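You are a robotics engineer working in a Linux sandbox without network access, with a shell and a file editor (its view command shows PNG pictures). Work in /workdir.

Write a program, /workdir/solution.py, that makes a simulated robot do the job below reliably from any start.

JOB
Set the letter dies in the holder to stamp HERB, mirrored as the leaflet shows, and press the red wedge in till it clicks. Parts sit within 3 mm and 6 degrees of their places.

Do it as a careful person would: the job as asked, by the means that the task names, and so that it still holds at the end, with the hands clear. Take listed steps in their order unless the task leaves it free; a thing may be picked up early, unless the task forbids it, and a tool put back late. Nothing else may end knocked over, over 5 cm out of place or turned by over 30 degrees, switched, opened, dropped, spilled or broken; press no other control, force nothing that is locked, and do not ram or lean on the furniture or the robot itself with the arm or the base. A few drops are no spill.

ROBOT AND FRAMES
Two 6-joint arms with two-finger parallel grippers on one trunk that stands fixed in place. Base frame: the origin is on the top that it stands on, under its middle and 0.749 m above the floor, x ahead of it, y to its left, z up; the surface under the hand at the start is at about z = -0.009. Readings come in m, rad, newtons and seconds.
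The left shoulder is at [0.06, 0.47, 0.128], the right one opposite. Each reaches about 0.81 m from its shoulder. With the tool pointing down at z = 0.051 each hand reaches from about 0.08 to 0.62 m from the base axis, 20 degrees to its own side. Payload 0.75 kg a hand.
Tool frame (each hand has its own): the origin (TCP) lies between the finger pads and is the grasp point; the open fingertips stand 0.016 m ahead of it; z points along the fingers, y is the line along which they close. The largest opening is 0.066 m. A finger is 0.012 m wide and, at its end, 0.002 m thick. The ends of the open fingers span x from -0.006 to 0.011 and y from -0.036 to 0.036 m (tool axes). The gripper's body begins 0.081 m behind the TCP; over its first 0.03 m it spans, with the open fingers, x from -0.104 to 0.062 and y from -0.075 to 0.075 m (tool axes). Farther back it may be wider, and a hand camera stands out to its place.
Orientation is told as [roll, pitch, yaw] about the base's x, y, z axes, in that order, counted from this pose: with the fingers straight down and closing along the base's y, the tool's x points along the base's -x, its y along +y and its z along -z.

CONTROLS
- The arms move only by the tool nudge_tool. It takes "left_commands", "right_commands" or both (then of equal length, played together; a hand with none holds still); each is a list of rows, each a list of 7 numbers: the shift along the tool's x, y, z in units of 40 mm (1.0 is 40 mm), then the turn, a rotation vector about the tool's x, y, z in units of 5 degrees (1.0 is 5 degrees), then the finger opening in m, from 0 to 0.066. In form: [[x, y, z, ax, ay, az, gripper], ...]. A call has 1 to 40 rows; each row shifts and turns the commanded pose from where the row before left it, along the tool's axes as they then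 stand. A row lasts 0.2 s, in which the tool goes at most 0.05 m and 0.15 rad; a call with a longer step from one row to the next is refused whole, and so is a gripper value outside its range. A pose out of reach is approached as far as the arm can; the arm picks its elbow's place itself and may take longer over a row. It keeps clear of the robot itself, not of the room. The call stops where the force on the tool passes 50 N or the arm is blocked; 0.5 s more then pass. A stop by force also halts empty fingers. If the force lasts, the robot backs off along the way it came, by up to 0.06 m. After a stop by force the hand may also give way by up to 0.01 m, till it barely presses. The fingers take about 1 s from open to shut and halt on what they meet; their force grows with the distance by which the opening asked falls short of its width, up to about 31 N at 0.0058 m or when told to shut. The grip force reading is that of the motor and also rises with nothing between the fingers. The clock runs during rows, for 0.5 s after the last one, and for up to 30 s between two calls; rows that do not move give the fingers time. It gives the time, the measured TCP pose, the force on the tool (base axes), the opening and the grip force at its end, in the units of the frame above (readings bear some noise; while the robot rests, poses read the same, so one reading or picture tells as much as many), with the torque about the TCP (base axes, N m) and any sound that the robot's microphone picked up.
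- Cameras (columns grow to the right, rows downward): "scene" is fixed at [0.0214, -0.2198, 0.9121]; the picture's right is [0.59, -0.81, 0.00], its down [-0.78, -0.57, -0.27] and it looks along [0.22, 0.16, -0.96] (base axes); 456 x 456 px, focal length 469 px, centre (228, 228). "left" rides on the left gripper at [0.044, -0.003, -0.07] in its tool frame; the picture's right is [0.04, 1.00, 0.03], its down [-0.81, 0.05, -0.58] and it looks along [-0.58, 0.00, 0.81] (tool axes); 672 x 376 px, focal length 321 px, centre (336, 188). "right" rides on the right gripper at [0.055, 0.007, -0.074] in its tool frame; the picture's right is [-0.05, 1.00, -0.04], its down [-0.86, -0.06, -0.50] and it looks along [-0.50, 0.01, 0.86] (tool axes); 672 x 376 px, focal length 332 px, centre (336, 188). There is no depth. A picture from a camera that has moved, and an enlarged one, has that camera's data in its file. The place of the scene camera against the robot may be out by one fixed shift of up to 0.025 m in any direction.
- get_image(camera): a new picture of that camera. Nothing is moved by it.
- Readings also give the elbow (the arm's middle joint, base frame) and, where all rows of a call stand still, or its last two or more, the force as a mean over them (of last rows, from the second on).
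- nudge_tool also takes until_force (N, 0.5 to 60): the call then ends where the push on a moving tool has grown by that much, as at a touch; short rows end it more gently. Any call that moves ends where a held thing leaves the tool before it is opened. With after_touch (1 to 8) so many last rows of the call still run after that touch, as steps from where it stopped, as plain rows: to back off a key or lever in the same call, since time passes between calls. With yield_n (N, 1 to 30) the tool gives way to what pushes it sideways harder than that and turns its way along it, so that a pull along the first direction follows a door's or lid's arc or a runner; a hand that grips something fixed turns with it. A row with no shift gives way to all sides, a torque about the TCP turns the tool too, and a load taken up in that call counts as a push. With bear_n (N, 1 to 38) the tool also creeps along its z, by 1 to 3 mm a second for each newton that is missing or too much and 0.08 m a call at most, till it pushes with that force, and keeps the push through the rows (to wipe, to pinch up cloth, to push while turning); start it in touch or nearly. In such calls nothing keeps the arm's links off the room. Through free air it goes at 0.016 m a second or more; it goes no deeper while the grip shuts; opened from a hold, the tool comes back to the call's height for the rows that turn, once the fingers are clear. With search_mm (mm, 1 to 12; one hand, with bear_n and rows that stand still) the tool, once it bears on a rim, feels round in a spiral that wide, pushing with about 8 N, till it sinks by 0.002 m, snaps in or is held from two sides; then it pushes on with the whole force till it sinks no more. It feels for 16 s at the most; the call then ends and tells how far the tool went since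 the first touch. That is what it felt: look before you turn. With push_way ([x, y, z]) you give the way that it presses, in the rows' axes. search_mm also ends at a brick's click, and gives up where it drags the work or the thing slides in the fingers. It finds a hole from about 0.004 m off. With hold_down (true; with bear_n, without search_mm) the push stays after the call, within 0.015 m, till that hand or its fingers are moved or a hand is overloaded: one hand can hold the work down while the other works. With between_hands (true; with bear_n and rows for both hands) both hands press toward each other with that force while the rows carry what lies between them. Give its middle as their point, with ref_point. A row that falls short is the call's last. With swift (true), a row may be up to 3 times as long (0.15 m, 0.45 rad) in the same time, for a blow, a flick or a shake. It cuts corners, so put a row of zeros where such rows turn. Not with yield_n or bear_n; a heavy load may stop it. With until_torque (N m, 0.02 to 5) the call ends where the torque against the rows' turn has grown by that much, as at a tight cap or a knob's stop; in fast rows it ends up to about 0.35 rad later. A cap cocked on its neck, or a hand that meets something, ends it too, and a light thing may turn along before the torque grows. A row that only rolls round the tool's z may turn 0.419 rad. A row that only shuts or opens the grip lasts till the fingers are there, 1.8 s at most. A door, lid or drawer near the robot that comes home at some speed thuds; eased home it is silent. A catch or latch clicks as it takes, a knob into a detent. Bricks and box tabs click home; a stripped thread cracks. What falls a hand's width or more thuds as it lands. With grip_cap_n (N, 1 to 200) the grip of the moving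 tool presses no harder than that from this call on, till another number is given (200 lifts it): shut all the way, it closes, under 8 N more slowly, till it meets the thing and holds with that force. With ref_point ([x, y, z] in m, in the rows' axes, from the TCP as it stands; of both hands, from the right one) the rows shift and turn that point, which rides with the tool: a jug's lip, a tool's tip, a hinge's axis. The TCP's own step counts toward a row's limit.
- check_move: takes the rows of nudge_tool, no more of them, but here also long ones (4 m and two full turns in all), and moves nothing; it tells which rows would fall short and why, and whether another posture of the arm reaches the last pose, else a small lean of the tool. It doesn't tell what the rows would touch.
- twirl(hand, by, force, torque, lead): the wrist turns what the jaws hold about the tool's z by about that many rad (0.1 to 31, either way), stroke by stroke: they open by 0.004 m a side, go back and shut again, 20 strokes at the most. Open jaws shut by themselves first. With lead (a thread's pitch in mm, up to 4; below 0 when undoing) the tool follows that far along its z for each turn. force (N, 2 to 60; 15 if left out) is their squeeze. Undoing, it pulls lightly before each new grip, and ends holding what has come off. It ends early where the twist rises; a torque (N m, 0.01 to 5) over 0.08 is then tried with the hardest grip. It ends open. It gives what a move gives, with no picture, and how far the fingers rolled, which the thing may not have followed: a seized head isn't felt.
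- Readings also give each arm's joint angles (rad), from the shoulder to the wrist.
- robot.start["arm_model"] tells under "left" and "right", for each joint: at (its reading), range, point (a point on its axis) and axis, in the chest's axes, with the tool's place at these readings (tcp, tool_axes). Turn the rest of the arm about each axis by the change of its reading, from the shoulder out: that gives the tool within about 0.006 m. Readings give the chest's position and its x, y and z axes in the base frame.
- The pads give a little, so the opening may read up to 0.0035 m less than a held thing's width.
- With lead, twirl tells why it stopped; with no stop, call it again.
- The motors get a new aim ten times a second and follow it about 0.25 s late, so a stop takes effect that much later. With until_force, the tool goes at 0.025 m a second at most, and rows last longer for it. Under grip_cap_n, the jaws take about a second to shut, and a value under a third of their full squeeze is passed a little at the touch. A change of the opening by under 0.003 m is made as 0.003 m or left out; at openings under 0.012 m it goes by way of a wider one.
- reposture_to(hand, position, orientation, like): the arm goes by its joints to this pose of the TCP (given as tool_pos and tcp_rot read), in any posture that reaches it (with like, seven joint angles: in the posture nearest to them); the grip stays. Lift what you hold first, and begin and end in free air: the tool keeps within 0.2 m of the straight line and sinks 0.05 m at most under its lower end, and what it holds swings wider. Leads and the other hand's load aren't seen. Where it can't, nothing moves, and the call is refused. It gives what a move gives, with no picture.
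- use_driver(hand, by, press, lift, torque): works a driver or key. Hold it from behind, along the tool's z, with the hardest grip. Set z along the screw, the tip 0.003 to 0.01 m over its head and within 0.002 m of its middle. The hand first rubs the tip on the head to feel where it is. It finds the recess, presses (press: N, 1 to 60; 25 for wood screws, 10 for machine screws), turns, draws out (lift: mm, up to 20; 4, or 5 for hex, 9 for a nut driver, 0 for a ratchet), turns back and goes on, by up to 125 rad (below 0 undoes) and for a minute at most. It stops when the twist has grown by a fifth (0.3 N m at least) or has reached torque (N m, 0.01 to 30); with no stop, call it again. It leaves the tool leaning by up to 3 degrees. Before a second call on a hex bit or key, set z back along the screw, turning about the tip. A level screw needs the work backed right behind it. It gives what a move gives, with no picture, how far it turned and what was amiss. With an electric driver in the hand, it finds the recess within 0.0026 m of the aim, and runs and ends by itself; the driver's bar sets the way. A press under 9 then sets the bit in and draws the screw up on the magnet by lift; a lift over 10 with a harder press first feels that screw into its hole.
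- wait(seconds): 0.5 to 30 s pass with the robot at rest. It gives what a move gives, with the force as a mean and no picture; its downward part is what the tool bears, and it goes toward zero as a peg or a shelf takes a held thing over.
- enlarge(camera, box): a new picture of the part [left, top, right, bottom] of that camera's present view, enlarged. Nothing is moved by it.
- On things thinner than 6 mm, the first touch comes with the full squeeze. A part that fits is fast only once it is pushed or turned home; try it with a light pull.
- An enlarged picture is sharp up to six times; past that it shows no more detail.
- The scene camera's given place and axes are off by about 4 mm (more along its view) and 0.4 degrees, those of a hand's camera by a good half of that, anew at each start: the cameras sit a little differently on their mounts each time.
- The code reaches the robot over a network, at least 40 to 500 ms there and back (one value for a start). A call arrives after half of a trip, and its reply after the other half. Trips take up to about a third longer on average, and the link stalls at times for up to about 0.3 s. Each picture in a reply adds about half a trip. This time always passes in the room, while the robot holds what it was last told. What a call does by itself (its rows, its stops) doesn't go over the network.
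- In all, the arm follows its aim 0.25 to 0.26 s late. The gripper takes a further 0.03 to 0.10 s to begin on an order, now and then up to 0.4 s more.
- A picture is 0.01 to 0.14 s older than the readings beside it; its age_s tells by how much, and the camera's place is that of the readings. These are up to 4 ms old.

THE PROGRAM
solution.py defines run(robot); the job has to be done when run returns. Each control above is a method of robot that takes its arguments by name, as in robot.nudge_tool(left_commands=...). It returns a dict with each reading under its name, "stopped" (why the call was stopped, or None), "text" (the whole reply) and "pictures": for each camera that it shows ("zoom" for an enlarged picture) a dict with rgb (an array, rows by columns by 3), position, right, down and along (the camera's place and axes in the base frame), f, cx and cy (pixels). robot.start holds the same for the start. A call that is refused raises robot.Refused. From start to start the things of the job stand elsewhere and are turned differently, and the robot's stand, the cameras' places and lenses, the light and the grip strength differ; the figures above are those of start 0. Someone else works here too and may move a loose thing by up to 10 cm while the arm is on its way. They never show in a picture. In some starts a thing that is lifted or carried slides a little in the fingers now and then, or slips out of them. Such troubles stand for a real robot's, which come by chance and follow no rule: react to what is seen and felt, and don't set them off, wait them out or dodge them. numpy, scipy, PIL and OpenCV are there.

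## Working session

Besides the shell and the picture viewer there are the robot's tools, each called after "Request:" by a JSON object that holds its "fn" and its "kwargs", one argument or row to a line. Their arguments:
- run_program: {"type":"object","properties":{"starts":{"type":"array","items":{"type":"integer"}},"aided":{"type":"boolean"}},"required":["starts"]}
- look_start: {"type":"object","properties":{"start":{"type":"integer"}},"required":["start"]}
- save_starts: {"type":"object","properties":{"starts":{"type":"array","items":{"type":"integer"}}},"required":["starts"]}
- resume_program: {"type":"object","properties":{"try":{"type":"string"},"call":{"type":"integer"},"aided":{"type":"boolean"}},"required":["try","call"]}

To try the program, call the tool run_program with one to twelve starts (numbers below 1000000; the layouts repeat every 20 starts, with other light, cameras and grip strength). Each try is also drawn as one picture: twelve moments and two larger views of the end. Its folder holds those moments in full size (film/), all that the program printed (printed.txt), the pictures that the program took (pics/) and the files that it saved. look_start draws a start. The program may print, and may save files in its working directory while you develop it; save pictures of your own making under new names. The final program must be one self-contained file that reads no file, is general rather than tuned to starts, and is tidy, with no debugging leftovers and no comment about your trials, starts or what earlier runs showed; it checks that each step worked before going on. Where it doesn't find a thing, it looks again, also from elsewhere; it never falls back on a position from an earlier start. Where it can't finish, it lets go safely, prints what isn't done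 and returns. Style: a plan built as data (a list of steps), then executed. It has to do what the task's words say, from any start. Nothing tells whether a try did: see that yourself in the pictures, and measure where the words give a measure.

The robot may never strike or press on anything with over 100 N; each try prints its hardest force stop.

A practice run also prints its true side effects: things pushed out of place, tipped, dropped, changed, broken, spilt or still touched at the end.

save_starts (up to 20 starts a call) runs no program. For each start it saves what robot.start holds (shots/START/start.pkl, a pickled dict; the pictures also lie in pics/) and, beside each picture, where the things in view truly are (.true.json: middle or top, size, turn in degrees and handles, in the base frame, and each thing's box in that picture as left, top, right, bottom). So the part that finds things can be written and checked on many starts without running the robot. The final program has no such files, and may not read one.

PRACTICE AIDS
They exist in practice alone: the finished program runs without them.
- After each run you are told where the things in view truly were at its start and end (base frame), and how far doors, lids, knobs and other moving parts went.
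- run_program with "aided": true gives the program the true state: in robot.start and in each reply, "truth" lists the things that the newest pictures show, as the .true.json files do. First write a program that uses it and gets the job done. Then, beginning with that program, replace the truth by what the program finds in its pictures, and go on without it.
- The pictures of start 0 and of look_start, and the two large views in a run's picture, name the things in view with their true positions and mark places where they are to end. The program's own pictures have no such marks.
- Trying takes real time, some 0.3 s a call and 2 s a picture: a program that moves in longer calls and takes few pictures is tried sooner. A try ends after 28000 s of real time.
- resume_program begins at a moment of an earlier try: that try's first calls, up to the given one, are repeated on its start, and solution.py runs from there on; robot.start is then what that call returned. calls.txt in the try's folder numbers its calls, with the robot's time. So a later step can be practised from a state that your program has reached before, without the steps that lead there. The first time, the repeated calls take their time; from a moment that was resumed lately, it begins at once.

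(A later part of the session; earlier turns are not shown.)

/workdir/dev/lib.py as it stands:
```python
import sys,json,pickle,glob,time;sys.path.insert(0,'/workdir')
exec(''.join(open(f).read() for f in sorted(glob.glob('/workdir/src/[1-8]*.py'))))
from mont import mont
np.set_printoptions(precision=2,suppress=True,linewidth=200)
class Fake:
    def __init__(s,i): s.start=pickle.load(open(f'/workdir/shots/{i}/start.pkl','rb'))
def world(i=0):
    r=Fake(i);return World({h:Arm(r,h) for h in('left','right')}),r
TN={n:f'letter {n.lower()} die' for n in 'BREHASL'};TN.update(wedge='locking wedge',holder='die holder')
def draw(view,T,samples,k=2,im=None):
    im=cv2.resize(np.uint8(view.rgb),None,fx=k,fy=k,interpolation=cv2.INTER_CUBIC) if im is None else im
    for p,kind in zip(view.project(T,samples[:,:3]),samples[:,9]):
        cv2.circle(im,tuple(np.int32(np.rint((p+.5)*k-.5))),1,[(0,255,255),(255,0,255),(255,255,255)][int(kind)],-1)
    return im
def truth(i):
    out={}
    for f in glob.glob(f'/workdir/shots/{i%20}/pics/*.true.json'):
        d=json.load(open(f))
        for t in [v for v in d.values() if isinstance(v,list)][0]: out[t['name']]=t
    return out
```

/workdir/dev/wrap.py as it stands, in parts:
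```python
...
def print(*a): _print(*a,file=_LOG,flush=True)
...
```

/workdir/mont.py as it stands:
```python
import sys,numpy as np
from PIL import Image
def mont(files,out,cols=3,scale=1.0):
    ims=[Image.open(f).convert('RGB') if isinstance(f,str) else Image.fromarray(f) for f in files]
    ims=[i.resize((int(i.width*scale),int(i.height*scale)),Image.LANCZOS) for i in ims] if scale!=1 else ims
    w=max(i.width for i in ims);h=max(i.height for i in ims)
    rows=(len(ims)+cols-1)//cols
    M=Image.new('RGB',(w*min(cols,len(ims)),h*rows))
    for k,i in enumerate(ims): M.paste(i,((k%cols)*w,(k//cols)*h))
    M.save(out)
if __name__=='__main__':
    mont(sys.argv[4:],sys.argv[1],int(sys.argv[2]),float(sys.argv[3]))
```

```bash
cd /workdir && awk '/set_in \[.H/{p=1} /insert \[.wedge/{p=0} /set_in \[.wedge/{p=1} p{print}' runs/012_start5/log.txt | grep -v "fit . [BRE] " | cut -c1-170 | head -90
```

```text
>> set_in ['H']
140 r travel<set_in 13 F [-1.6 -4.2 -0.3] w28.9  ('H',) [ 5.9  0.1 39.1  9.5 -0.2 -0.0]
   141 fit r holder 0.88 [-0.7  0.8  0.4  0.0 -0.3  0.1] 
   141 fit r H 0.77 [ 0.6 -0.3 -0.4 -0.1 -0.4  0.2] rel[ 7.6 -1.2 38.1  9.1 -0.6  0.0] TRUE mid[ 8.2 -4.5 38.9] 0.0 10
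142 r settle<set_in 3 F [-0.1 -1.2  0.2] w28.9  ('H',) [ 2.9  1.2 34.4 10.0 -0.0  0.1]
143 r settle<set_in 5 F [0.2 1.2 2.4] w28.9  ('H',) [ 3.2  0.2 17.9  9.8  0.1 -0.2]
   144 fit r holder 0.85 [ 0.2 -0.1 -0.4 -0.2 -0.1 -0.0] 
   144 fit r H 0.84 [ 0.1  0.1  0.5 -0.1 -0.0  0.1] rel[ 3.2  0.2 19.0  9.7  0.1  0.0] TRUE mid[ 3.6 -2.5 18.9] 0.0 11
145 r settle<set_in 4 F [ -3.3 -14.3  -2.3] w28.9  ('H',) [ 0.6  1.1 19.0  9.8 -0.0 -0.1]
146 r settle<set_in 3 F [ 0.9  0.8 -2.1] w28.9  ('H',) [-0.7  1.6 19.7  9.9  0.3  0.1]
147 r settle<set_in 4 F [-0.5 -4.9 -0.3] w28.9  ('H',) [-0.5  1.9 17.7  9.8  0.2  0.1]
148 r settle<set_in 4 F [-0.6 -0.7 -1.2] w28.9  ('H',) [-0.4  2.0 17.7  9.9  0.1 -0.2]
149 r settle<set_in 3 F [-2.0 -3.7 -2.9] w28.9  ('H',) [-0.5  1.8 17.7  9.8  0.2 -0.2]
150 r settle<set_in 3 F [ 0.3 -3.1 -2.8] w28.9  ('H',) [-0.5  1.8 17.7  9.8  0.2 -0.2]
151 r settle<set_in 3 F [-2.1 -7.2 -2.9] w28.9  ('H',) [-0.8  0.1 17.3  9.4  0.2  0.2]
152 r settle<set_in 3 F [-0.4 -2.4 -0.5] w28.9  ('H',) [-0.9  0.6 17.5  9.5  0.3  0.2]
153 r settle<set_in 3 F [-2.0 -6.1 -4.2] w28.9  ('H',) [-0.9  0.6 17.5  9.5  0.3  0.2]
154 r feel<set_in 4 F [-1.0 -3.7  1.6] w28.9  ('H',) [-0.6  3.9 13.4  9.9  0.2  0.1]
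155 r feel<set_in 5 F [-0.4 -1.3 -2.8] w28.9  ('H',) [-0.6 -0.1 12.6  8.8  0.3 -0.1]
156 r feel<set_in 6 F [ -4.9 -14.0  -1.4] w28.9  ('H',) [-0.6  0.8 10.5  5.4  0.2 -0.3]
157 r feel<set_in 3 F [-1.9 -6.0 -3.3] w28.9  ('H',) [-0.7 -0.1 11.0  5.1  0.2  0.1]
158 r feel<set_in 7 F [ -5.6 -14.5   0.1] w28.9  ('H',) [-0.6  3.0 12.2  0.9  0.1 -0.5]
159 r feel<set_in 4 F [-2.7 -8.5  4.7] w28.9  ('H',) [-0.9  3.2 12.3  0.9  0.2 -0.4]
160 r feel<set_in 5 F [ -4.7 -15.3   9.1] w28.9  ('H',) [-1.2  4.1 12.2  0.9  0.2 -0.1]
   161 fit r holder 0.89 [-0.0  0.1  0.1  0.3 -0.2  0.2] 
   161 fit r H 0.85 [ 0.3  0.1  0.2 -0.0 -0.0 -0.0] rel[-0.7  4.1 12.2  0.7  0.3 -0.3] TRUE mid[-0.4  3.5 12.9] 0.0 2
162 r let_go<set_in 5 F [ 1.1  0.1 -0.4] w28.9  ('H',) [-0.2  6.5 12.3  0.9  0.3 -0.4]
163 r grip<let_go 4 F [-2.1 -7.0 -1.8] w41.7  ('H',) [-1.3  6.5 14.1  0.9  0.4 -0.4]
164 r set_in<insert 11 F [-0.2 -0.2 -5.6] w41.7   [252.6  38.2  83.5]
   165 fit r holder 0.83 [ 0.3  0.3  0.6  0.3 -0.3  0.1] 
   165 fit r H -0.28 [-1.6  2.2  1.4 -3.3 -0.2 -1.0] rel[-0.0  0.0 -0.0  0.0 -0.0  0.0] TRUE mid[-0.6  0.3  4.9] 0.0 38
>> set_in ['wedge']
201 r travel<set_in 37 F [0.8 1.9 3.6] w19.9  ('wedge',) [ 6.7  2.7 41.8  9.9 -0.2 -0.2]
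   202 fit r holder 0.81 [ 1.0 -0.8 -0.3 -0.5 -0.1  0.1] 
   202 fit r H -0.49 [-0.8 -2.8  1.2 -0.1 -0.4  1.0] rel[-0.0 -0.0 -0.1 -0.0  0.0  0.0] TRUE mid[-0.7  0.3  4.9] 0.0 38
   202 fit r wedge 0.66 [ 1.0 -1.5  1.9 -4.9 -1.5  4.2] rel[ 6.7  0.8 43.4  5.5 -2.0  3.6] TRUE mid[ 6.3  0.5 42.8] 1.0 9
203 r settle<set_in 9 F [ 6.4  7.5 -2.4] w19.9  ('wedge',) [ 2.8  0.6 36.4 10.1 -0.2  0.0]
204 r settle<set_in 7 F [0.8 1.5 3.8] w19.9  ('wedge',) [ 1.7  0.3 18.7 10.0  0.2  0.1]
205 r settle<set_in 4 F [ 0.4 -0.8 -1.6] w19.9  ('wedge',) [ 3.9  2.0 17.0 10.1 -0.6 -0.4]
   206 fit r holder 0.83 [-0.4 -0.2  0.1 -0.3 -0.1 -0.1] 
   206 fit r H -0.45 [-0.8 -0.9  0.7  4.9 -1.1  3.2] rel[-0.0  0.0 -0.1 -0.0 -0.0 -0.0] TRUE mid[-0.7  0.3  4.9] 0.0 38
   206 fit r wedge 0.79 [-0.7  0.9  0.7  2.5  0.5 -2.0] rel[ 3.6  2.8 17.6 12.8  0.2 -2.3] TRUE mid[ 4.0  0.4 16.8] -2.0 14
207 r settle<set_in 5 F [-6.1 -7.9  1.3] w19.9  ('wedge',) [-0.5  1.8 17.1  9.9  0.1 -0.2]
208 r settle<set_in 3 F [ 0.8  0.0 -0.9] w19.9  ('wedge',) [-0.2  2.5 17.0 10.0  0.0 -0.1]
209 r settle<set_in 3 F [-0.6 -0.8 -0.4] w19.9  ('wedge',) [-1.1  1.8 18.2 10.3  0.4  0.4]
210 r feel<set_in 4 F [-4.8 -6.9  2.6] w19.9  ('wedge',) [-0.7  1.1 11.7  9.9  0.1  0.5]
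211 r feel<set_in 3 F [-2.6 -3.6 -0.6] w19.9  ('wedge',) [-0.5 -1.3 11.4  9.2  0.1  0.9]
212 r feel<set_in 5 F [-4.0 -6.3  2.0] w19.9  ('wedge',) [ 0.2 -1.4 10.2  5.9 -1.1 -0.8]
213 r feel<set_in 3 F [ 0.3  0.9 -1.8] w19.9  ('wedge',) [-0.0 -1.4 10.5  5.9 -1.0 -0.7]
214 r feel<set_in 7 F [-6.2 -7.8  1.2] w19.9  ('wedge',) [-0.7 -0.7  7.8  0.1 -0.2  0.0]
215 r feel<set_in 3 F [ 0.2  1.5 -1.0] w19.9  ('wedge',) [-0.9 -1.0  7.9 -0.0 -0.2 -0.0]
216 r feel<set_in 4 F [-2.7 -4.9  5.5] w19.9  ('wedge',) [-0.9 -0.2  2.5  0.1 -0.1  0.2]
   217 fit r holder 0.89 [-1.3 -0.2 -1.1 -0.1 -0.1  0.1] 
   217 fit r H -0.43 [-0.4 -1.8  0.4  2.4  0.2  1.0] rel[-0.1 -0.0 -0.1 -0.0 -0.0 -0.0] TRUE mid[ 0.2 -0.1  4.9] 0.0 36
   217 fit r wedge 0.49 [ 0.3 -0.8 -0.7 -2.7 -0.5  0.5] rel[ 0.3 -0.3  3.7  0.1  0.1  0.1] TRUE mid[-0.5  0.1  1.8] 0.0 2
   217 fit r wedge 0.62 [-0.7 -1.7 -1.7 -5.4  1.6  3.7] rel[-0.3 -2.0  2.0 -5.3  1.6  3.8] TRUE mid[-0.5  0.1  1.8] 0.0 2
218 r let_go<set_in 3 F [1.1 0.7 1.3] w19.9  ('wedge',) [-0.3 -2.1  2.0 -5.3  1.6  3.8]
219 r grip<let_go 4 F [-1.1 -0.2  0.5] w33.1  ('wedge',) [-0.4 -2.6  2.1 -5.4  1.7  3.9]
220 r set_in<insert 9 F [ 4.1  7.5 -4.5] w33.1   [265.0  -9.0  58.0]
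   221 fit r holder 0.77 [ 0.1  0.2  0.3  0.0  0.3 -0.1] 
   221 fit r wedge 0.88 [ 0.9 -0.3  3.0 -1.1 -0.1 -1.4] rel[ 0.7 -0.3  2.6 -1.0 -0.1 -1.4] TRUE mid[ 0.5 -0.3  1.7] 0.0 0
   221 fit r H -0.29 [ 0.4 -2.0  0.7  1.5  1.5 -2.1] rel[-0.1 -0.0 -0.1 -0.0 -0.0 -0.0] TRUE mid[ 0.2 -0.1  4.9] 0.0 36
>> press ['wedge']
222 r travel<park 24 F [ 0.7  0.5 -2.5] w33.1   [ 275.4 -470.3  204.7]
223 l travel<press 23 F [0.2 1.4 1.5] w41.7   [255.3  15.8  65.0]
224 l grip<press 4 F [-0.9  2.4  1.9] w3.5   [255.7  16.1  64.7]
   225 fit l holder 0.67 [ 1.3  0.3  0.2  0.0  0.0 -0.3] 
   225 fit l wedge 0.45 [-0.4 -0.0  1.0  0.4  0.8  0.4] rel[ 0.6 -0.3  2.8 -1.1 -0.1 -1.4] TRUE mid[ 0.5 -0.3  1.7] 0.0 0
   225 fit l H -0.15 [ 0.8 -0.9  2.3  4.1 -0.1 -8.1] rel[-0.1  0.0 -0.1 -0.0  0.0 -0.0] TRUE mid[ 0.2 -0.1  4.9] 0.0 36
Traceback (most recent call last):
  File "solution.py", line 1421, in run
    try: _run(_Proxy(robot))
         ~~~~^^^^^^^^^^^^^^^
  File "solution.py", line 1354, in run
    getattr(job, step)(name)
    ~~~~~~~~~~~~~~~~~~^^^^^^
  File "solution.py", line 1405, in f
    try: r=o(s,*a,**k)
           ~^^^^^^^^^^
  File "solution.py", line 1337, in press
    self.move(arm, aim(option, 3), 0.7)
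    ~~~~~~~~~^^^^^^^^^^^^^^^^^^^^^^^^^^
  File "solution.py", line 1049, in move
    arm.creep(arm.spare(self.world.joints_for(arm, goal), point, leeway), free)
              ~~~~~~~~~^^^^^^^^^^^^^^^^^^^^^^^^^^^^^^^^^^^^^^^^^^^^^^^^^
  File "solution.py", line 550, in spare
    error, J = slope(lambda d: miss(joints + d), 6)
               ~~~~~^^^^^^^^^^^^^^^^^^^^^^^^^^^^^^^
  File "solution.py", line 83, in slope
    value = function(np.zeros(size))
```

```bash
cd /workdir && cat > dev/a_j.py <<'E'
exec(open('dev/lib.py').read())
np.set_printoptions(precision=0,floatmode='fixed')
L=pickle.load(open(glob.glob('runs/'+sys.argv[1])[0]+'/data.pkl','rb'));a,b=map(int,sys.argv[2:4]);ref=None
f=lambda v:' '.join('%5.0f'%(1000*x) for x in v)
for n,side,who,q0,C,q,F in L['moves']:
    if a<=n<=b:
        if ref is None: ref=q;print(f(q))
        print(n,'dq',f(q-q0),'| c0-q0',f(C[0][:3]-q0[:3]),'| c-q',f(C[-1]-q))
E
python dev/a_j.py 012_start5 142 160
```

```text
 1295   585  1213  -171  1173  -632
142 dq     5     9    -0    -7   -24     7 | c0-q0     7   -11   -13 | c-q     7   -17   -12    -5     0     7
143 dq     0    13    33     0   -46    12 | c0-q0     1   -15    -3 | c-q     1   -15    -7    -8     2     4
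145 dq     3    10   -18    -2     9     4 | c0-q0     4   -15   -15 | c-q     9   -12   -25   -10    -1     7
146 dq    -0    -0    -2     2    -3    -4 | c0-q0     2   -26   -16 | c-q     3   -26   -14    -6    -3     3
147 dq    -0     4     0    -0    -2     0 | c0-q0     3   -19   -15 | c-q     3   -14   -16    -5    -2     8
148 dq     0     0     0    -2     0     7 | c0-q0     3   -20   -16 | c-q     2   -26   -16    -0    -0     1
149 dq    -0    -0    -0     2    -0    -1 | c0-q0     2   -26   -16 | c-q     3   -26   -16    -0    -0    -6
150 dq     0     0     0     0     0     0 | c0-q0     2   -26   -16 | c-q     2   -26   -16     2     0   -10
151 dq     0     0     0     7     3   -11 | c0-q0     2   -26   -16 | c-q     2   -27   -16    -3    -3    -2
152 dq    -1    -0    -0    -0    -1     0 | c0-q0     2   -26   -16 | c-q     3   -26   -16    -7    -4     6
153 dq     0     0     0     0     0     0 | c0-q0     2   -26   -16 | c-q     2   -26   -16    -8    -5     8
154 dq    -3     8     0    -7   -12     2 | c0-q0     2   -20   -16 | c-q     5   -12   -16    -3     2    10
155 dq    -0     0     0    16    10    -2 | c0-q0     4   -19   -16 | c-q     3   -26   -16     2    -0    -5
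156 dq   -21    37   -65    52    65   -38 | c0-q0    -1   -20   -21 | c-q    -2   -13   -26    -1     4    -2
157 dq    -1     0    -3     5     5    -9 | c0-q0     2   -27   -16 | c-q     3   -27   -13    -1    -3     3
158 dq   -28    52  -101    58    98   -33 | c0-q0    -0   -20   -19 | c-q    -2   -10   -17     7    -2    -8
159 dq    -1     1    -1     3     0    -5 | c0-q0     2   -14   -16 | c-q     4    -7   -14     8     6    -6
160 dq    -0     4    -7    -1     3    -4 | c0-q0     3   -10   -15 | c-q     3     2    -9     8    -5    -4
```

```bash
cd /workdir && ls && wc -l src/* dev/* && cat mk.sh && cat src/1_geometry.py src/2_view.py
```

```text
dev
mk.sh
mont.py
pics
runs
shots
solution.py
src
start0
      259 src/1_geometry.py
      177 src/2_view.py
      123 src/3_arm.py
      215 src/4_world.py
      113 src/5_space.py
       97 src/6_planner.py
      370 src/7_job.py
       17 dev/a1.py
       21 dev/a2.py
       14 dev/a3.py
       28 dev/a4.py
       26 dev/a5.py
       23 dev/a6.py
       31 dev/a_fit.py
        8 dev/a_j.py
       13 dev/a_moves.py
       15 dev/a_rd.py
       22 dev/a_sag.py
   255422 dev/die_views2.pkl
       36 dev/g_die.py
       33 dev/g_die2.py
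       32 dev/g_finger.py
       28 dev/g_holder.py
       13 dev/g_holder2.py
       34 dev/g_wedge.py
      114 dev/geo.py
   518232 dev/holder_views2.pkl
       16 dev/k1.py
       28 dev/k2.py
       50 dev/kin.py
       20 dev/lib.py
       14 dev/p1.py
       11 dev/p2.py
        7 dev/show.py
       13 dev/t_blob.py
       21 dev/t_ekf.py
       14 dev/t_id.py
       10 dev/t_mount.py
       14 dev/t_survey.py
       23 dev/t_w.py
       71 dev/wrap.py
       13 dev/x_collect.py
       21 dev/x_noise.py
   775862 total
cd /workdir; if [ "$1" = final ]; then cat src/[1-9]*.py > solution.py; else cat src/[1-9]*.py dev/wrap.py $1 > solution.py; fi; python -c "import ast;ast.parse(open('/workdir/solution.py').read())"; wc -l solution.py
"""Set the dies B, R, E, H in the soap stamp's holder and lock them with the red wedge.

Lengths are in mm, angles in rad. Things are found by fitting their edges to the
pictures; one Kalman filter holds their poses together with the errors of the arms
and the cameras. Parts go into the holder tilted, one edge first, along a wall.
"""
import copy
import itertools
import math
from collections import namedtuple

import cv2
import numpy as np
from numpy.linalg import inv, norm
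from scipy.ndimage import gaussian_filter1d
from scipy.spatial import ConvexHull, KDTree
from scipy.spatial.transform import Rotation

PLAN = [
    ("survey", None),
    ("insert", "B"),
    ("insert", "R"),
    ("insert", "E"),
    ("insert", "H"),
    ("insert", "wedge"),
    ("press", "wedge"),
    ("inspect", None),
]


class Trouble(Exception):
    """A step did not work out."""


# ---------------------------------------------------------------- geometry

DEG = math.pi / 180
X, Y, Z = np.eye(3)
AXES = [Z, X, -X, Y, -Y, -Z]
DOWN = np.diag([-1.0, 1.0, -1.0])


def rot(vector):
    return cv2.Rodrigues(np.array(vector, float))[0]


def rotvec(R):
    axis = np.array([R[2, 1] - R[1, 2], R[0, 2] - R[2, 0], R[1, 0] - R[0, 1]]) / 2
    sine, cosine = norm(axis), (np.trace(R[:3, :3]) - 1) / 2
    if sine < 1e-9:
        return axis if cosine > 0 else cv2.Rodrigues(R[:3, :3].copy())[0].ravel()
    return axis * math.atan2(sine, cosine) / sine


def frame(position=(0, 0, 0), R=np.eye(3)):
    T = np.eye(4)
    T[:3, :3], T[:3, 3] = R, position
    return T


def twist(six):
    return frame(six[:3], rot(six[3:]))


def untwist(T):
    return np.r_[T[:3, 3], rotvec(T)]


def apply(T, points):
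    return np.asarray(points) @ T[:3, :3].T + T[:3, 3]


def scaled(T, factor):
    return frame(T[:3, 3] * factor, T[:3, :3])


def raised(T, height):
    return frame(height * Z) @ T


def slope(function, size, step=1e-5):
    """Value and Jacobian of a function at the zero vector."""
    value = function(np.zeros(size))
    return value, np.stack([(function(d) - value) / step for d in np.eye(size) * step], -1)


# ---------------------------------------------------------------- shapes
# Each shape has its origin in the middle of its foot, at the nominal size. The
# holder's x runs toward the red dot; a seated part has the holder's axes.

PLAIN, LETTER, RED = range(3)  # any edge; bright on its inner side; red on its inner side
RIM, FLOOR = 27.0, 15.0
SLOT_START, SLOT_END, SLOT_HALF = -43.2, 29.8, 14.5
POCKET_END, POCKET_HALF = 44.3, 10.35
SEATS = {"B": -34.1, "R": -16.0, "E": 1.5, "H": 19.6, "wedge": 37.05}
LETTERS = {  # the die's width, then the mirrored letter's outline and its holes
    "B": (17.15,
          [(7.2, 11.75), (1.2, 11.75), (-1.3, 11.4), (-3.4, 10.5), (-5.0, 8.3), (-5.6, 6.2),
           (-5.5, 4.2), (-4.9, 2.5), (-3.7, 0.9), (-5.6, -0.6), (-6.6, -2.0), (-7.1, -3.5),
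           (-7.2, -5.7), (-6.8, -7.5), (-6.0, -9.0), (-4.9, -10.1), (-3.2, -11.2), (0, -11.75),
           (7.2, -11.75)],
          [(-2.7, -3.3), (-1.5, -2.5), (-0.4, -2.2), (3.1, -2.1), (3.1, -7.4), (-0.3, -7.4),
           (-2.0, -6.8), (-2.8, -6.0), (-3.1, -4.9)],
          [(3.1, 7.4), (3.1, 2.3), (0.9, 2.3), (-0.6, 3.1), (-1.4, 4.7), (-1.1, 6.4), (0.5, 7.4)]),
    "R": (18.35,
          [(7.9, 11.75), (0.9, 11.65), (-1.1, 10.7), (-2.9, 8.9), (-3.7, 6.8), (-3.9, 4.0),
           (-3.3, 1.7), (-1.5, -0.7), (-3.2, -3.1), (-7.85, -11.75), (-3.2, -11.75), (0.9, -4.3),
           (2.2, -2.8), (4.1, -2.2), (4.1, -11.75), (7.9, -11.75)],
          [(1.2, 7.2), (2.7, 7.5), (4.0, 7.4), (4.0, 2.2), (2.0, 2.2), (0.6, 3.2), (0.2, 4.4),
           (0.3, 6.2)]),
    "E": (15.95,
          [(6.7, 11.75), (-6.3, 11.75), (-6.3, 7.35), (2.25, 7.35), (2.25, 2.3), (-6.1, 2.3),
           (-6.1, -2.1), (2.25, -2.1), (2.25, -7.3), (-6.7, -7.3), (-6.7, -11.75), (6.7, -11.75)]),
    "H": (19.55,
          [(8.5, 11.7), (4.45, 11.7), (4.45, 2.2), (-4.45, 2.2), (-4.45, 11.7), (-8.5, 11.7),
           (-8.5, -11.7), (-4.45, -11.7), (-4.45, -2.2), (4.45, -2.2), (4.45, -11.7),
           (8.5, -11.7)]),
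    "A": (20.6,
          [(-1.2, 11.7), (-9.0, -11.7), (-5.3, -11.7), (-3.1, -5.3), (3.1, -5.3), (5.3, -11.7),
           (9.0, -11.7), (1.4, 11.7)],
          [(0.1, 3.9), (1.6, -0.9), (-1.4, -0.9)]),
    "S": (15.0,
          [(-0.7, 11.8), (-3.0, 11.3), (-5.5, 9.9), (-5.5, 4.6), (-2.6, 6.8), (-0.4, 7.4),
           (2.0, 6.7), (2.1, 4.9), (1.3, 3.9), (-2.8, 1.2), (-4.8, -0.8), (-6.0, -3.3),
           (-6.2, -5.7), (-5.7, -8.1), (-4.5, -10.1), (-2.5, -11.5), (-0.2, -11.9), (3.2, -11.3),
           (6.1, -9.4), (6.0, -3.5), (3.8, -6.0), (1.2, -7.4), (-1.2, -7.4), (-2.3, -5.6),
           (-0.9, -3.2), (3.3, -0.3), (5.0, 1.5), (6.1, 3.7), (6.3, 5.6), (5.8, 8.0),
           (4.4, 10.1), (2.3, 11.3)]),
    "L": (14.1,
          [(5.7, 11.7), (2.0, 11.7), (2.0, -7.3), (-5.8, -7.3), (-5.8, -11.7), (5.7, -11.7)]),
}


def edge(a, b, spacing, kind=PLAIN):
    """Samples along an edge: rows of point (3), direction (3), inward way (3) and kind."""
    a, b = np.array(a, float), np.array(b, float)
    count = max(1, int(norm(b - a) / spacing))
    along = (b - a) / norm(b - a)
    points = a + np.outer(np.arange(1, count + 1) / (count + 1), b - a)
    return np.c_[points, np.tile(np.r_[along, np.cross(Z, along), kind], (count, 1))]


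def outline(corners, z, spacing, kind=PLAIN):
    pairs = zip(corners, corners[1:] + corners[:1])
    return [edge((*a, z), (*b, z), spacing, kind) for a, b in pairs]


def rectangle(x, y):
    return [(-x, -y), (x, -y), (x, y), (-x, y)]


class Shape:
    """Edge samples, the boxes that hide what lies behind them, and the body's size."""

    def __init__(self, edges, boxes=(), size=(0, 0, 0)):
        self.samples = np.vstack(edges)
        self.boxes = np.array(boxes, float)
        self.size = np.array(size, float)
        self.middle = Z * self.size[2] / 2

    def hides(self, eye, points, margin):
        hidden = np.zeros(len(points), bool)
        ray = eye - points + 1e-9
        for low, high in self.boxes:
            a, b = (low - margin - points) / ray, (high + margin - points) / ray
            hidden |= np.maximum(np.minimum(a, b).max(1), 0) < np.maximum(a, b).min(1)
        return hidden

    def seen_from(self, eye):
        points, kinds = self.samples[:, :3], self.samples[:, 9]
        grazing = (kinds != PLAIN) & (eye[2] - points[:, 2] < 0.2 * norm(eye - points, axis=1))
        return self.samples[~grazing & ~self.hides(eye, points, -0.3)]


class WedgeShape(Shape):
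    """A red block whose foot tapers; its silhouette is an edge of the red kind."""

    def __init__(self):
        rings = [(rectangle(5.45, 9.65), 0.3), (rectangle(6.65, 9.8), 5.8),
                 (rectangle(6.65, 9.8), 24.1)]
        edges = outline(*rings[0], 1.2) + outline(*rings[2], 1.2)
        for (lower, z0), (upper, z1) in zip(rings, rings[1:]):
            edges += [edge((*a, z0), (*b, z1), 1.2) for a, b in zip(lower, upper)]
        super().__init__(edges, [((-6.9, -10, 0), (6.9, 10, 24.4))], (13.8, 20, 24.4))
        self.samples[:, 6:9] = (self.middle - self.samples[:, :3]) / 10
        self.faces = ConvexHull([(*c, z) for ring, z in rings for c in ring]).equations
        self.on_face = abs(self.samples[:, :3] @ self.faces[:, :3].T + self.faces[:, 3]) < 1e-6

    def seen_from(self, eye):
        front = self.faces @ np.r_[eye, 1] > 0
        samples = self.samples.copy()
        samples[(self.on_face & ~front).any(1), 9] = RED
        return samples[(self.on_face & front).any(1)]


def die_shape(width, *contours):
    corners = rectangle(width / 2 - 0.15, 13.85)
    edges = outline(corners, 24.8, 2) + outline(corners, 0.1, 2)
    edges += [edge((*c, 0), (*c, 25), 2.5) for c in corners]
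    for contour in contours:
        edges += outline(contour, 28.05, 1.1, LETTER)
    half = width / 2
    boxes = [((-half, -14, 0), (half, 14, 25)), ((1 - half, -12, 0), (half - 1, 12, 28))]
    return Shape(edges, boxes, (width, 28, 28))


def holder_shape():
    slot = [(-43.45, -14.75), (29.95, -14.75), (29.95, -10.5), (44.45, -10.5),
            (44.45, 10.5), (29.95, 10.5), (29.95, 14.75), (-43.45, 14.75)]
    dot = [(53 + 3.8 * math.cos(a), 3.8 * math.sin(a)) for a in np.arange(20) * math.pi / 10]
    floor = outline(slot, 15.3, 3)
    edges = outline(rectangle(70, 35.5), 14.35, 3) + outline(rectangle(70, 35.5), 2.85, 6)
    edges += outline(rectangle(58.25, 28), RIM, 3) + outline(rectangle(58.25, 28), 14.35, 6)
    edges += outline(slot, RIM, 1.5) + [floor[0], floor[6], floor[7]] + outline(dot, RIM, 9, RED)
    boxes = [((-70, -35.6, 0), (70, 35.6, 14.4)), ((-58.2, -28, 0), (-43.4, 28, RIM)),
             ((44.4, -28, 0), (58.2, 28, RIM)), ((-58.2, -28, 0), (58.2, -14.7, RIM)),
             ((-58.2, 14.7, 0), (58.2, 28, RIM)), ((29.9, -28, 0), (58.2, -10.45, RIM)),
             ((29.9, 10.45, 0), (58.2, 28, RIM))]
    return Shape(edges, boxes, (140, 72, RIM))


SHAPES = {name: die_shape(*data) for name, data in LETTERS.items()}
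SHAPES.update(wedge=WedgeShape(), holder=holder_shape())
TIP = np.array([2.5, 0, 15.6])  # midway between the fingers' ends, in the tool frame


def finger_corners(opening, side, back):
    """A finger's section, `back` behind its end: inner far, inner near, outer near, outer far."""
    far, near = -2.45 - 0.347 * back, 7.45 + 0.198 * back
    inner, outer = opening / 2 - 0.2 + 0.093 * back, opening / 2 + 1.3 + 0.449 * back
    return np.array([(x, side * y, TIP[2] - back)
                     for x, y in ((far, inner), (near, inner), (near, outer), (far, outer))])


def fingers_shape(opening):
    edges = []
    for side in (1, -1):
        end, middle, upper = (finger_corners(opening, side, back) for back in (0, 25, 40))
        edges += [edge(end[0], upper[0], 1.5), edge(end[2], middle[2], 1.2),
                  edge(end[0], end[1], 0.7)]
    return Shape(edges)


def resting(name, up):
    """A thing's pose in a frame under its middle when its axis `up` points upward."""
    shape = SHAPES[name]
    R = rot(np.cross(up, Z) * math.pi / 2) if up[2] > -0.5 else rot(math.pi * Y)
    return frame(Z * abs(shape.size @ up) / 2, R) @ frame(-shape.middle)


def symmetries(name):
    """The turns after which a part looks the same."""
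    return [frame(R=rot(turn * math.pi * Z)) for turn in range(2 if name in ("H", "wedge") else 1)]


def nearest_axis(way):
    return max(AXES, key=lambda axis: axis @ way)


# ---------------------------------------------------------------- pictures

Fit = namedtuple("Fit", "quality change information")
NO_FIT = Fit(0.0, np.zeros(6), np.zeros((6, 6)))


def camera_pose(picture):
    u, _, vt = np.linalg.svd(np.array([picture[k] for k in ("right", "down", "along")]).T)
    return frame(np.array(picture["position"]) * 1000, u @ vt)


class View:
    """One picture, and the fitting of shapes to it. Poses are in the camera's frame."""

    def __init__(self, camera, picture):
        self.camera, self.read = camera, camera_pose(picture)
        self.f, self.centre = picture["f"], np.array([picture["cx"], picture["cy"]]) - 0.5
        self.rgb = np.asarray(picture["rgb"], np.float32)
        self.size = np.array(self.rgb.shape[1::-1])
        self.covered = np.zeros(self.rgb.shape[:2], np.uint8)
        r, g, b = cv2.split(self.rgb)
        self.redness = (r - g) / (r + g + 20)
        tones = cv2.split(22 * np.sqrt(self.rgb + 10))
        self.channels = [*tones, 0.3 * (r - 0.35 * b), 0.7 * (tones[0] - tones[1])]
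        self.maps = {0: self.edge_maps()}

    def edge_maps(self):
        """For each kind of edge, a complex picture of the edges' direction and clarity."""
        smooth = [cv2.GaussianBlur(c, (0, 0), 0.8) for c in self.channels]
        g = [(cv2.Sobel(c, -1, 1, 0) + 1j * cv2.Sobel(c, -1, 0, 1)) / 8 for c in smooth]
        doubled = self.blur(sum(c * c for c in g[:3]), 0.8)
        energy = self.blur(sum(abs(c) ** 2 for c in g[:3]), 0.8).real
        signed = [c / np.sqrt(abs(c) ** 2 + 12) for c in g[3:]]
        return np.array([doubled / (energy + 12), *signed], np.complex64)

    @staticmethod
    def blur(image, sigma):
        parts = cv2.GaussianBlur(np.dstack([image.real, image.imag]), (0, 0), sigma)
        return parts[..., 0] + 1j * parts[..., 1]

    def project(self, T, points):
        p = apply(T, points)
        return p[..., :2] / np.maximum(p[..., 2:], 1) * self.f + self.centre

    def ray(self, pixel):
        return np.r_[(pixel - self.centre) / self.f, 1]

    def shows(self, pixels, held=False):
        inside = ((pixels > 3) & (pixels < self.size - 4)).all(-1)
        u, v = np.moveaxis(np.clip(pixels, 0, self.size - 1).astype(int), -1, 0)
        return inside & ((self.covered[v, u] == 0) | held)

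    def cover(self, T, points):
        hull = cv2.convexHull(np.int32(np.clip(self.project(T, points), -2e4, 2e4)))
        cv2.fillConvexPoly(self.covered, hull, 1)
        cv2.polylines(self.covered, [hull], True, 1, 9)

    def trace(self, T, samples):
        """The samples' pixels and their unit normals, toward the inner side."""
        points = samples[:, :3]
        pixels = self.project(T, points)
        along = self.project(T, points + 0.1 * samples[:, 3:6]) - pixels
        inward = self.project(T, points + 0.1 * samples[:, 6:9]) - pixels
        normals = along[:, ::-1] * (1, -1) / (norm(along, axis=1)[:, None] + 1e-12)
        return pixels, normals * np.where((normals * inward).sum(1) < 0, -1, 1)[:, None]

    def score(self, T, samples, reach=0, stride=1):
        """How well the samples lie on edges at the best shift within reach, and that shift."""
        level = stride if reach else 0
        if level not in self.maps:
            self.maps[level] = np.array([self.blur(m, 0.6 * stride) for m in self.maps[0]])
            self.maps[level][:, self.covered > 0] = 0
            self.maps[level][:, [0, -1]] = self.maps[level][:, :, [0, -1]] = 0
        pixels, normals = self.trace(T, samples)
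        kinds = samples[:, 9].astype(int)
        wanted = np.complex64(normals[:, 0] - 1j * normals[:, 1])
        wanted[kinds == PLAIN] **= 2
        shifts = stride * np.arange(-math.ceil(reach / stride), math.ceil(reach / stride) + 1)
        u, v = (np.clip(np.rint(pixels[:, [k]]).astype(int) + shifts, 0, self.size[k] - 1)
                for k in (0, 1))
        rows = (kinds[:, None] * self.size[1] + v) * self.size[0]
        found = self.maps[level].take(rows[:, None, :] + u[:, :, None])
        scores = np.einsum("n,nuv->uv", wanted, found).real / len(samples)
        return scores.max(), shifts[list(np.unravel_index(scores.argmax(), scores.shape))]

    def search(self, T, samples, prior):
        """The change of pose, within what the prior allows, that puts the shape on its edges."""
        root = np.linalg.cholesky(prior)
        pixels, J = slope(lambda d: self.project(T @ twist(root @ d), samples[:, :3]), 6)
        drift = J.mean(0)
        reach = np.clip(3.2 * norm(drift, 2), 4, 150)
        stride = int(np.clip(min(reach / 10, np.ptp(pixels, axis=0).max() / 20), 1, 5))
        to_shift = np.linalg.pinv(drift)
        in_place = np.eye(6) - to_shift @ drift
        _, sizes, ways = np.linalg.svd(J.reshape(-1, 6) @ in_place, full_matrices=False)
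        counts = np.minimum(1.8 * sizes / math.sqrt(len(samples)) / max(stride, 2), 6).astype(int)
        grids = [np.linspace(-2.6, 2.6, 2 * n + 1) * n / (n + 0.3) for n in counts]
        few = samples[::len(samples) // 200 + 1]
        results = []
        for steps in itertools.product(*grids):
            if norm(steps) < 3.2:
                change = in_place @ ways.T @ steps
                score, shift = self.score(T @ twist(root @ change), few, reach, stride)
                change = change + to_shift @ shift
                results.append((score * (1 - 0.005 * change @ change), root @ change))
        return max(results, key=lambda r: r[0])[1], stride

    def nearest_edges(self, pixels, normals, kinds, width):
        """The way along each normal to the edge nearby, and how far to trust it."""
        steps = np.arange(-3 * width - 3, 3 * width + 3.1, 0.5)
        aside = np.array([-1.2, 0, 1.2])[:, None, None] * (normals[:, ::-1] * (1, -1))
        grid = (pixels + aside)[:, :, None] + steps[:, None] * normals[:, None]
        grid = np.float32(grid).reshape(-1, len(steps), 2)
        cuts = [cv2.remap(c, grid, None, cv2.INTER_LINEAR, borderMode=cv2.BORDER_REPLICATE)
                for c in self.channels]
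        cuts = np.reshape(cuts, (5, 3, len(pixels), -1)).mean(1)
        rise = 2 * gaussian_filter1d(cuts, 1.2, order=1, mode="nearest")
        energy = np.array([(rise[:3] ** 2).mean(0), *np.maximum(rise[3:], 0) ** 2])
        energy = gaussian_filter1d(energy[kinds, np.arange(len(kinds))], 1.2)
        window = np.exp(-0.5 * (steps / width) ** 2)
        total = energy @ window + 1e-9
        offsets = energy @ (window * steps) / total
        spread = energy @ (window * steps ** 2) / total - offsets ** 2
        return offsets, total / (total + 6 * window.sum()) / (spread + 0.3)

    def fit(self, T, visible, prior):
        """Fit a shape expected at T. `visible` gives the samples in view at a pose."""
        samples = visible(T)
        if len(samples) < 20:
            return NO_FIT
        change, stride = self.search(T, samples, prior)
        stiffness = inv(prior)
        for width in [w for w in (5, 4, 3, 2) if w <= stride + 1] + [1.5, 1.2, 1.2]:
            samples = visible(T @ twist(change))
            if len(samples) < 20:
                return NO_FIT
            kinds = samples[:, 9].astype(int)
            _, J = slope(lambda d: self.project(T @ twist(change + d), samples[:, :3]), 6)
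            for _ in range(3):
                pixels, normals = self.trace(T @ twist(change), samples)
                offsets, weights = self.nearest_edges(pixels, normals, kinds, width)
                weights *= np.where(kinds == PLAIN, 0.6, 1) / (1 + (2 * offsets / width) ** 2)
                across = np.einsum("nk,nkj->nj", normals, J)
                information = across.T @ (across * weights[:, None])
                pull = 1.4 * across.T @ (weights * offsets) - stiffness @ change
                change = change + np.linalg.solve(information + stiffness, pull)
        T = T @ twist(change)
        quality, marked = self.score(T, samples)[0], kinds != PLAIN
        if marked.sum() >= 25:
            misses = offsets[marked] / max(1, 0.35 * self.f / T[2, 3])
            quality = (quality + self.score(T, samples[marked])[0]) / 2
            quality -= np.minimum(misses ** 2, 1).mean()
        return Fit(quality, change, information)

    def blobs(self, density):
        """Pixels of red and of brass patches; density is the picture's pixels per mm."""
        r, g, b = cv2.split(cv2.GaussianBlur(self.rgb, (0, 0), 0.8))
        ground = cv2.medianBlur(np.uint8(self.rgb), 2 * min(int(45 * density), 100) + 1)
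        r0, g0, _ = cv2.split(np.float32(ground))
        redness = (r - g) / (r + g + 20)
        red = (redness > 0.2) & (g - b < 0.45 * (r - g))
        brass = (redness > np.minimum((r0 - g0) / (r0 + g0 + 20) + 0.07, 0.03)) & (redness > -0.05)
        brass &= (g - b > 0.1 * (g + b + 20)) & ((r > 1.3 * r0) | (g < 0.7 * g0)) & ~red
        join = np.ones((2 * int(2.5 * density) + 1,) * 2, np.uint8)
        found = []
        for kind, mask, least in ((RED, red, 15), (LETTER, brass, 100)):
            mask = cv2.morphologyEx(np.uint8(mask & (self.covered == 0)), cv2.MORPH_CLOSE, join)
            _, labels, stats, _ = cv2.connectedComponentsWithStats(mask)
            for label, area in enumerate(stats[:, 4] / density ** 2):
                if label and least < area < 5000:
                    pixels = np.argwhere(labels == label)[:, ::-1]
                    longest = np.linalg.eigh(np.cov(pixels.T))[1][:, 1]
                    parts = np.array_split(pixels[np.argsort(pixels @ longest)], area // 1250 + 1)
                    found += [(kind, part.mean(0)) for part in parts]
        return found
```

```bash
cd /workdir && cat src/3_arm.py
```

```text
# ---------------------------------------------------------------- arms

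class Arm:
    """Kinematics and motion of one arm, in terms of its own readings."""

    UPPER, FORE, HAND = math.hypot(300, 59.55), 300.0, 199.7
    BEND = math.atan2(59.55, 300)
    LOWEST = np.array([-0.6, -1.2, 0.45, -2.8, 0.2, -2.98])
    HIGHEST = np.array([2.2, 1.19, 2.7, 2.8, 2.15, 2.98])
    SAG = np.array([0, 44, 38, 90, 60, 0]) / 1e6  # under the arm's weight, per mm of lever

    def __init__(self, robot, side):
        self.robot, self.side = robot, side
        self.sign = 1 if side == "right" else -1
        self.shoulder = np.array([60, -470 * self.sign, 128])
        self.take(robot.start)
        self.mount = inv(self.fk(self.joints)) @ camera_pose(robot.start["pictures"][side])
        self.opening = 66.0
        self.slack = np.array([4.5, 11.5, 7, 0.8, 0.5, 2.5]) / 1000  # lag by friction
        self.drift = np.zeros(6)
        # The hand begins commanded straight down; its tilt is the sag of shoulder and elbow.
        sag = np.clip(self.joints @ (0, 1, 1, 0, 1, 0) - math.pi, 0, 0.04)
        self.command = self.fk(self.joints - sag * np.array([0, 0.5, 0.5, 0, 0, 0]))

    def fk(self, q):
        waist = rot(self.sign * q[0] * Z)
        upper, fore = waist @ rot((q[1] + self.BEND) * Y), waist @ rot((q[1] + q[2]) * Y)
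        R = fore @ rot(self.sign * q[3] * Z) @ rot(q[4] * Y) @ rot(self.sign * q[5] * Z)
        return frame(self.shoulder + (self.UPPER * upper + self.FORE * fore + self.HAND * R) @ Z, R)

    def ik(self, T):
        """Joint angles for a pose or a stack of poses; the arm is straight if out of reach."""
        x, y, z = (T[..., :3, 3] - self.HAND * T[..., :3, 2] - self.shoulder).T
        heading, pitch = np.arctan2(y, x), np.arctan2(np.hypot(x, y), z)
        span = np.clip(np.sqrt(x * x + y * y + z * z), 50, self.UPPER + self.FORE - 0.01)
        share = (span ** 2 + self.UPPER ** 2 - self.FORE ** 2) / (2 * span)
        upper = pitch - np.arccos(share / self.UPPER)
        fore = pitch + np.arccos((span - share) / self.FORE)
        undo = Rotation.from_euler("zy", np.stack([-heading, -fore], -1)).as_matrix()
        M = np.moveaxis(undo @ T[..., :3, :3], (-2, -1), (0, 1))
        return np.stack([self.sign * heading, upper - self.BEND, fore - upper + self.BEND,
                         self.sign * np.arctan2(M[1, 2], M[0, 2]), np.arccos(M[2, 2].clip(-1, 1)),
                         self.sign * np.arctan2(M[2, 1], -M[2, 0])], -1)

    def room(self, joints):
        return np.minimum(joints - self.LOWEST, self.HIGHEST - joints).min(-1)

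    def take(self, reply):
        """Read the joints, refined by the finer reading of the tool's position."""
        coarse = np.delete(reply[f"{self.side}_joint angles"], 2)
        position, J = slope(lambda d: self.fk(coarse + d)[:3, 3], 6)
        miss = np.array(reply[f"{self.side}_tool_pos"]) * 1000 - position
        self.joints = coarse + J.T @ np.linalg.solve(J @ J.T + 400 ** 2 * np.eye(3), miss)
        self.width = reply[f"{self.side}_grip_width"] * 1000
        self.reply = reply

    def send(self, poses, **options):
        for first in range(0, len(poses), 40):
            rows = []
            for T in poses[first:first + 40]:
                step = untwist(inv(self.command) @ T) / np.repeat([40, 5 * DEG], 3)
                rows.append([*step.tolist(), float(self.opening) / 1000])
                self.command = T
            self.take(self.robot.nudge_tool(**{f"{self.side}_commands": rows}, **options))
            if self.reply["stopped"]:
                self.command = self.fk(self.joints)
                raise Trouble(f"the {self.side} arm stopped: {self.reply['stopped']}")

    def follow(self, path, pace=1.0):
        """Command the joints through the given angles, in rows as short as the pace asks."""
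        poses, last = [], self.ik(self.command)
        for joints in path:
            step = untwist(inv(self.fk(last)) @ self.fk(joints))
            count = int(max(norm(step[:3]) / 30, norm(step[3:]) / 0.12) / pace) + 1
            poses += [self.fk(q) for q in np.linspace(last, joints, count + 1)[1:]]
            last = joints
        self.send(poses + poses[-1:])

    def lead(self, joints, way=0):
        """What to add to the command so that joints moving that way come to rest on it."""
        lever = slope(lambda d: apply(self.fk(joints + d), -100 * Z), 6)[1][2]
        return self.drift + self.SAG * lever + self.slack * np.sign(way)

    def glide(self, path, pace=1.0):
        """Take up the slack where the path begins, then move along it."""
        ways = np.diff(path, axis=0)
        self.follow([q + self.lead(q, way) for q, way in zip(path, [ways[0], *ways])], pace)

    def creep(self, goal, free):
        """A slow move. In free air, what it falls short by corrects the next one."""
        start, way = self.joints, np.sign(goal - self.joints)
        self.glide([start, goal], 0.2)
        if free:
            lag = self.ik(self.command) - self.joints - self.lead(self.joints)
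            moved = (self.joints - start) * way > 0.0015
            surprise = lag - np.where(moved, self.slack * way, lag.clip(-self.slack, self.slack))
            surprise = surprise.clip(-0.008, 0.008)
            self.drift = (self.drift + 0.6 * surprise).clip(-0.025, 0.025)
            self.slack[:3] = (self.slack + 0.15 * surprise * way).clip(0.002, 0.02)[:3]

    def spare(self, goal, point, leeway):
        """Joint angles that put a point of the tool where the goal does, left to the wrist
        as long as the sticky waist, shoulder and elbow are within the leeway of the goal."""
        wanted = self.fk(goal)
        movers = abs(goal - self.joints) >= (leeway[0], 0, leeway[2], 0, 0, 0)

        def miss(joints):
            T = self.fk(joints)
            return np.r_[(apply(T, point) - apply(wanted, point)) * (1, 1, 0.15),
                         8 * rotvec(T @ inv(wanted))]

        for _ in range(2):
            joints = np.where(movers, goal, self.joints)
            error, J = slope(lambda d: miss(joints + d), 6)
            joints[movers] -= np.linalg.pinv(J[:, movers]) @ error
            movers[1] = abs(joints[1] - self.joints[1]) >= leeway[1]
        return joints

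    def grip(self, opening, **options):
        self.opening = opening
        self.send([self.command] * 4, **options)
```

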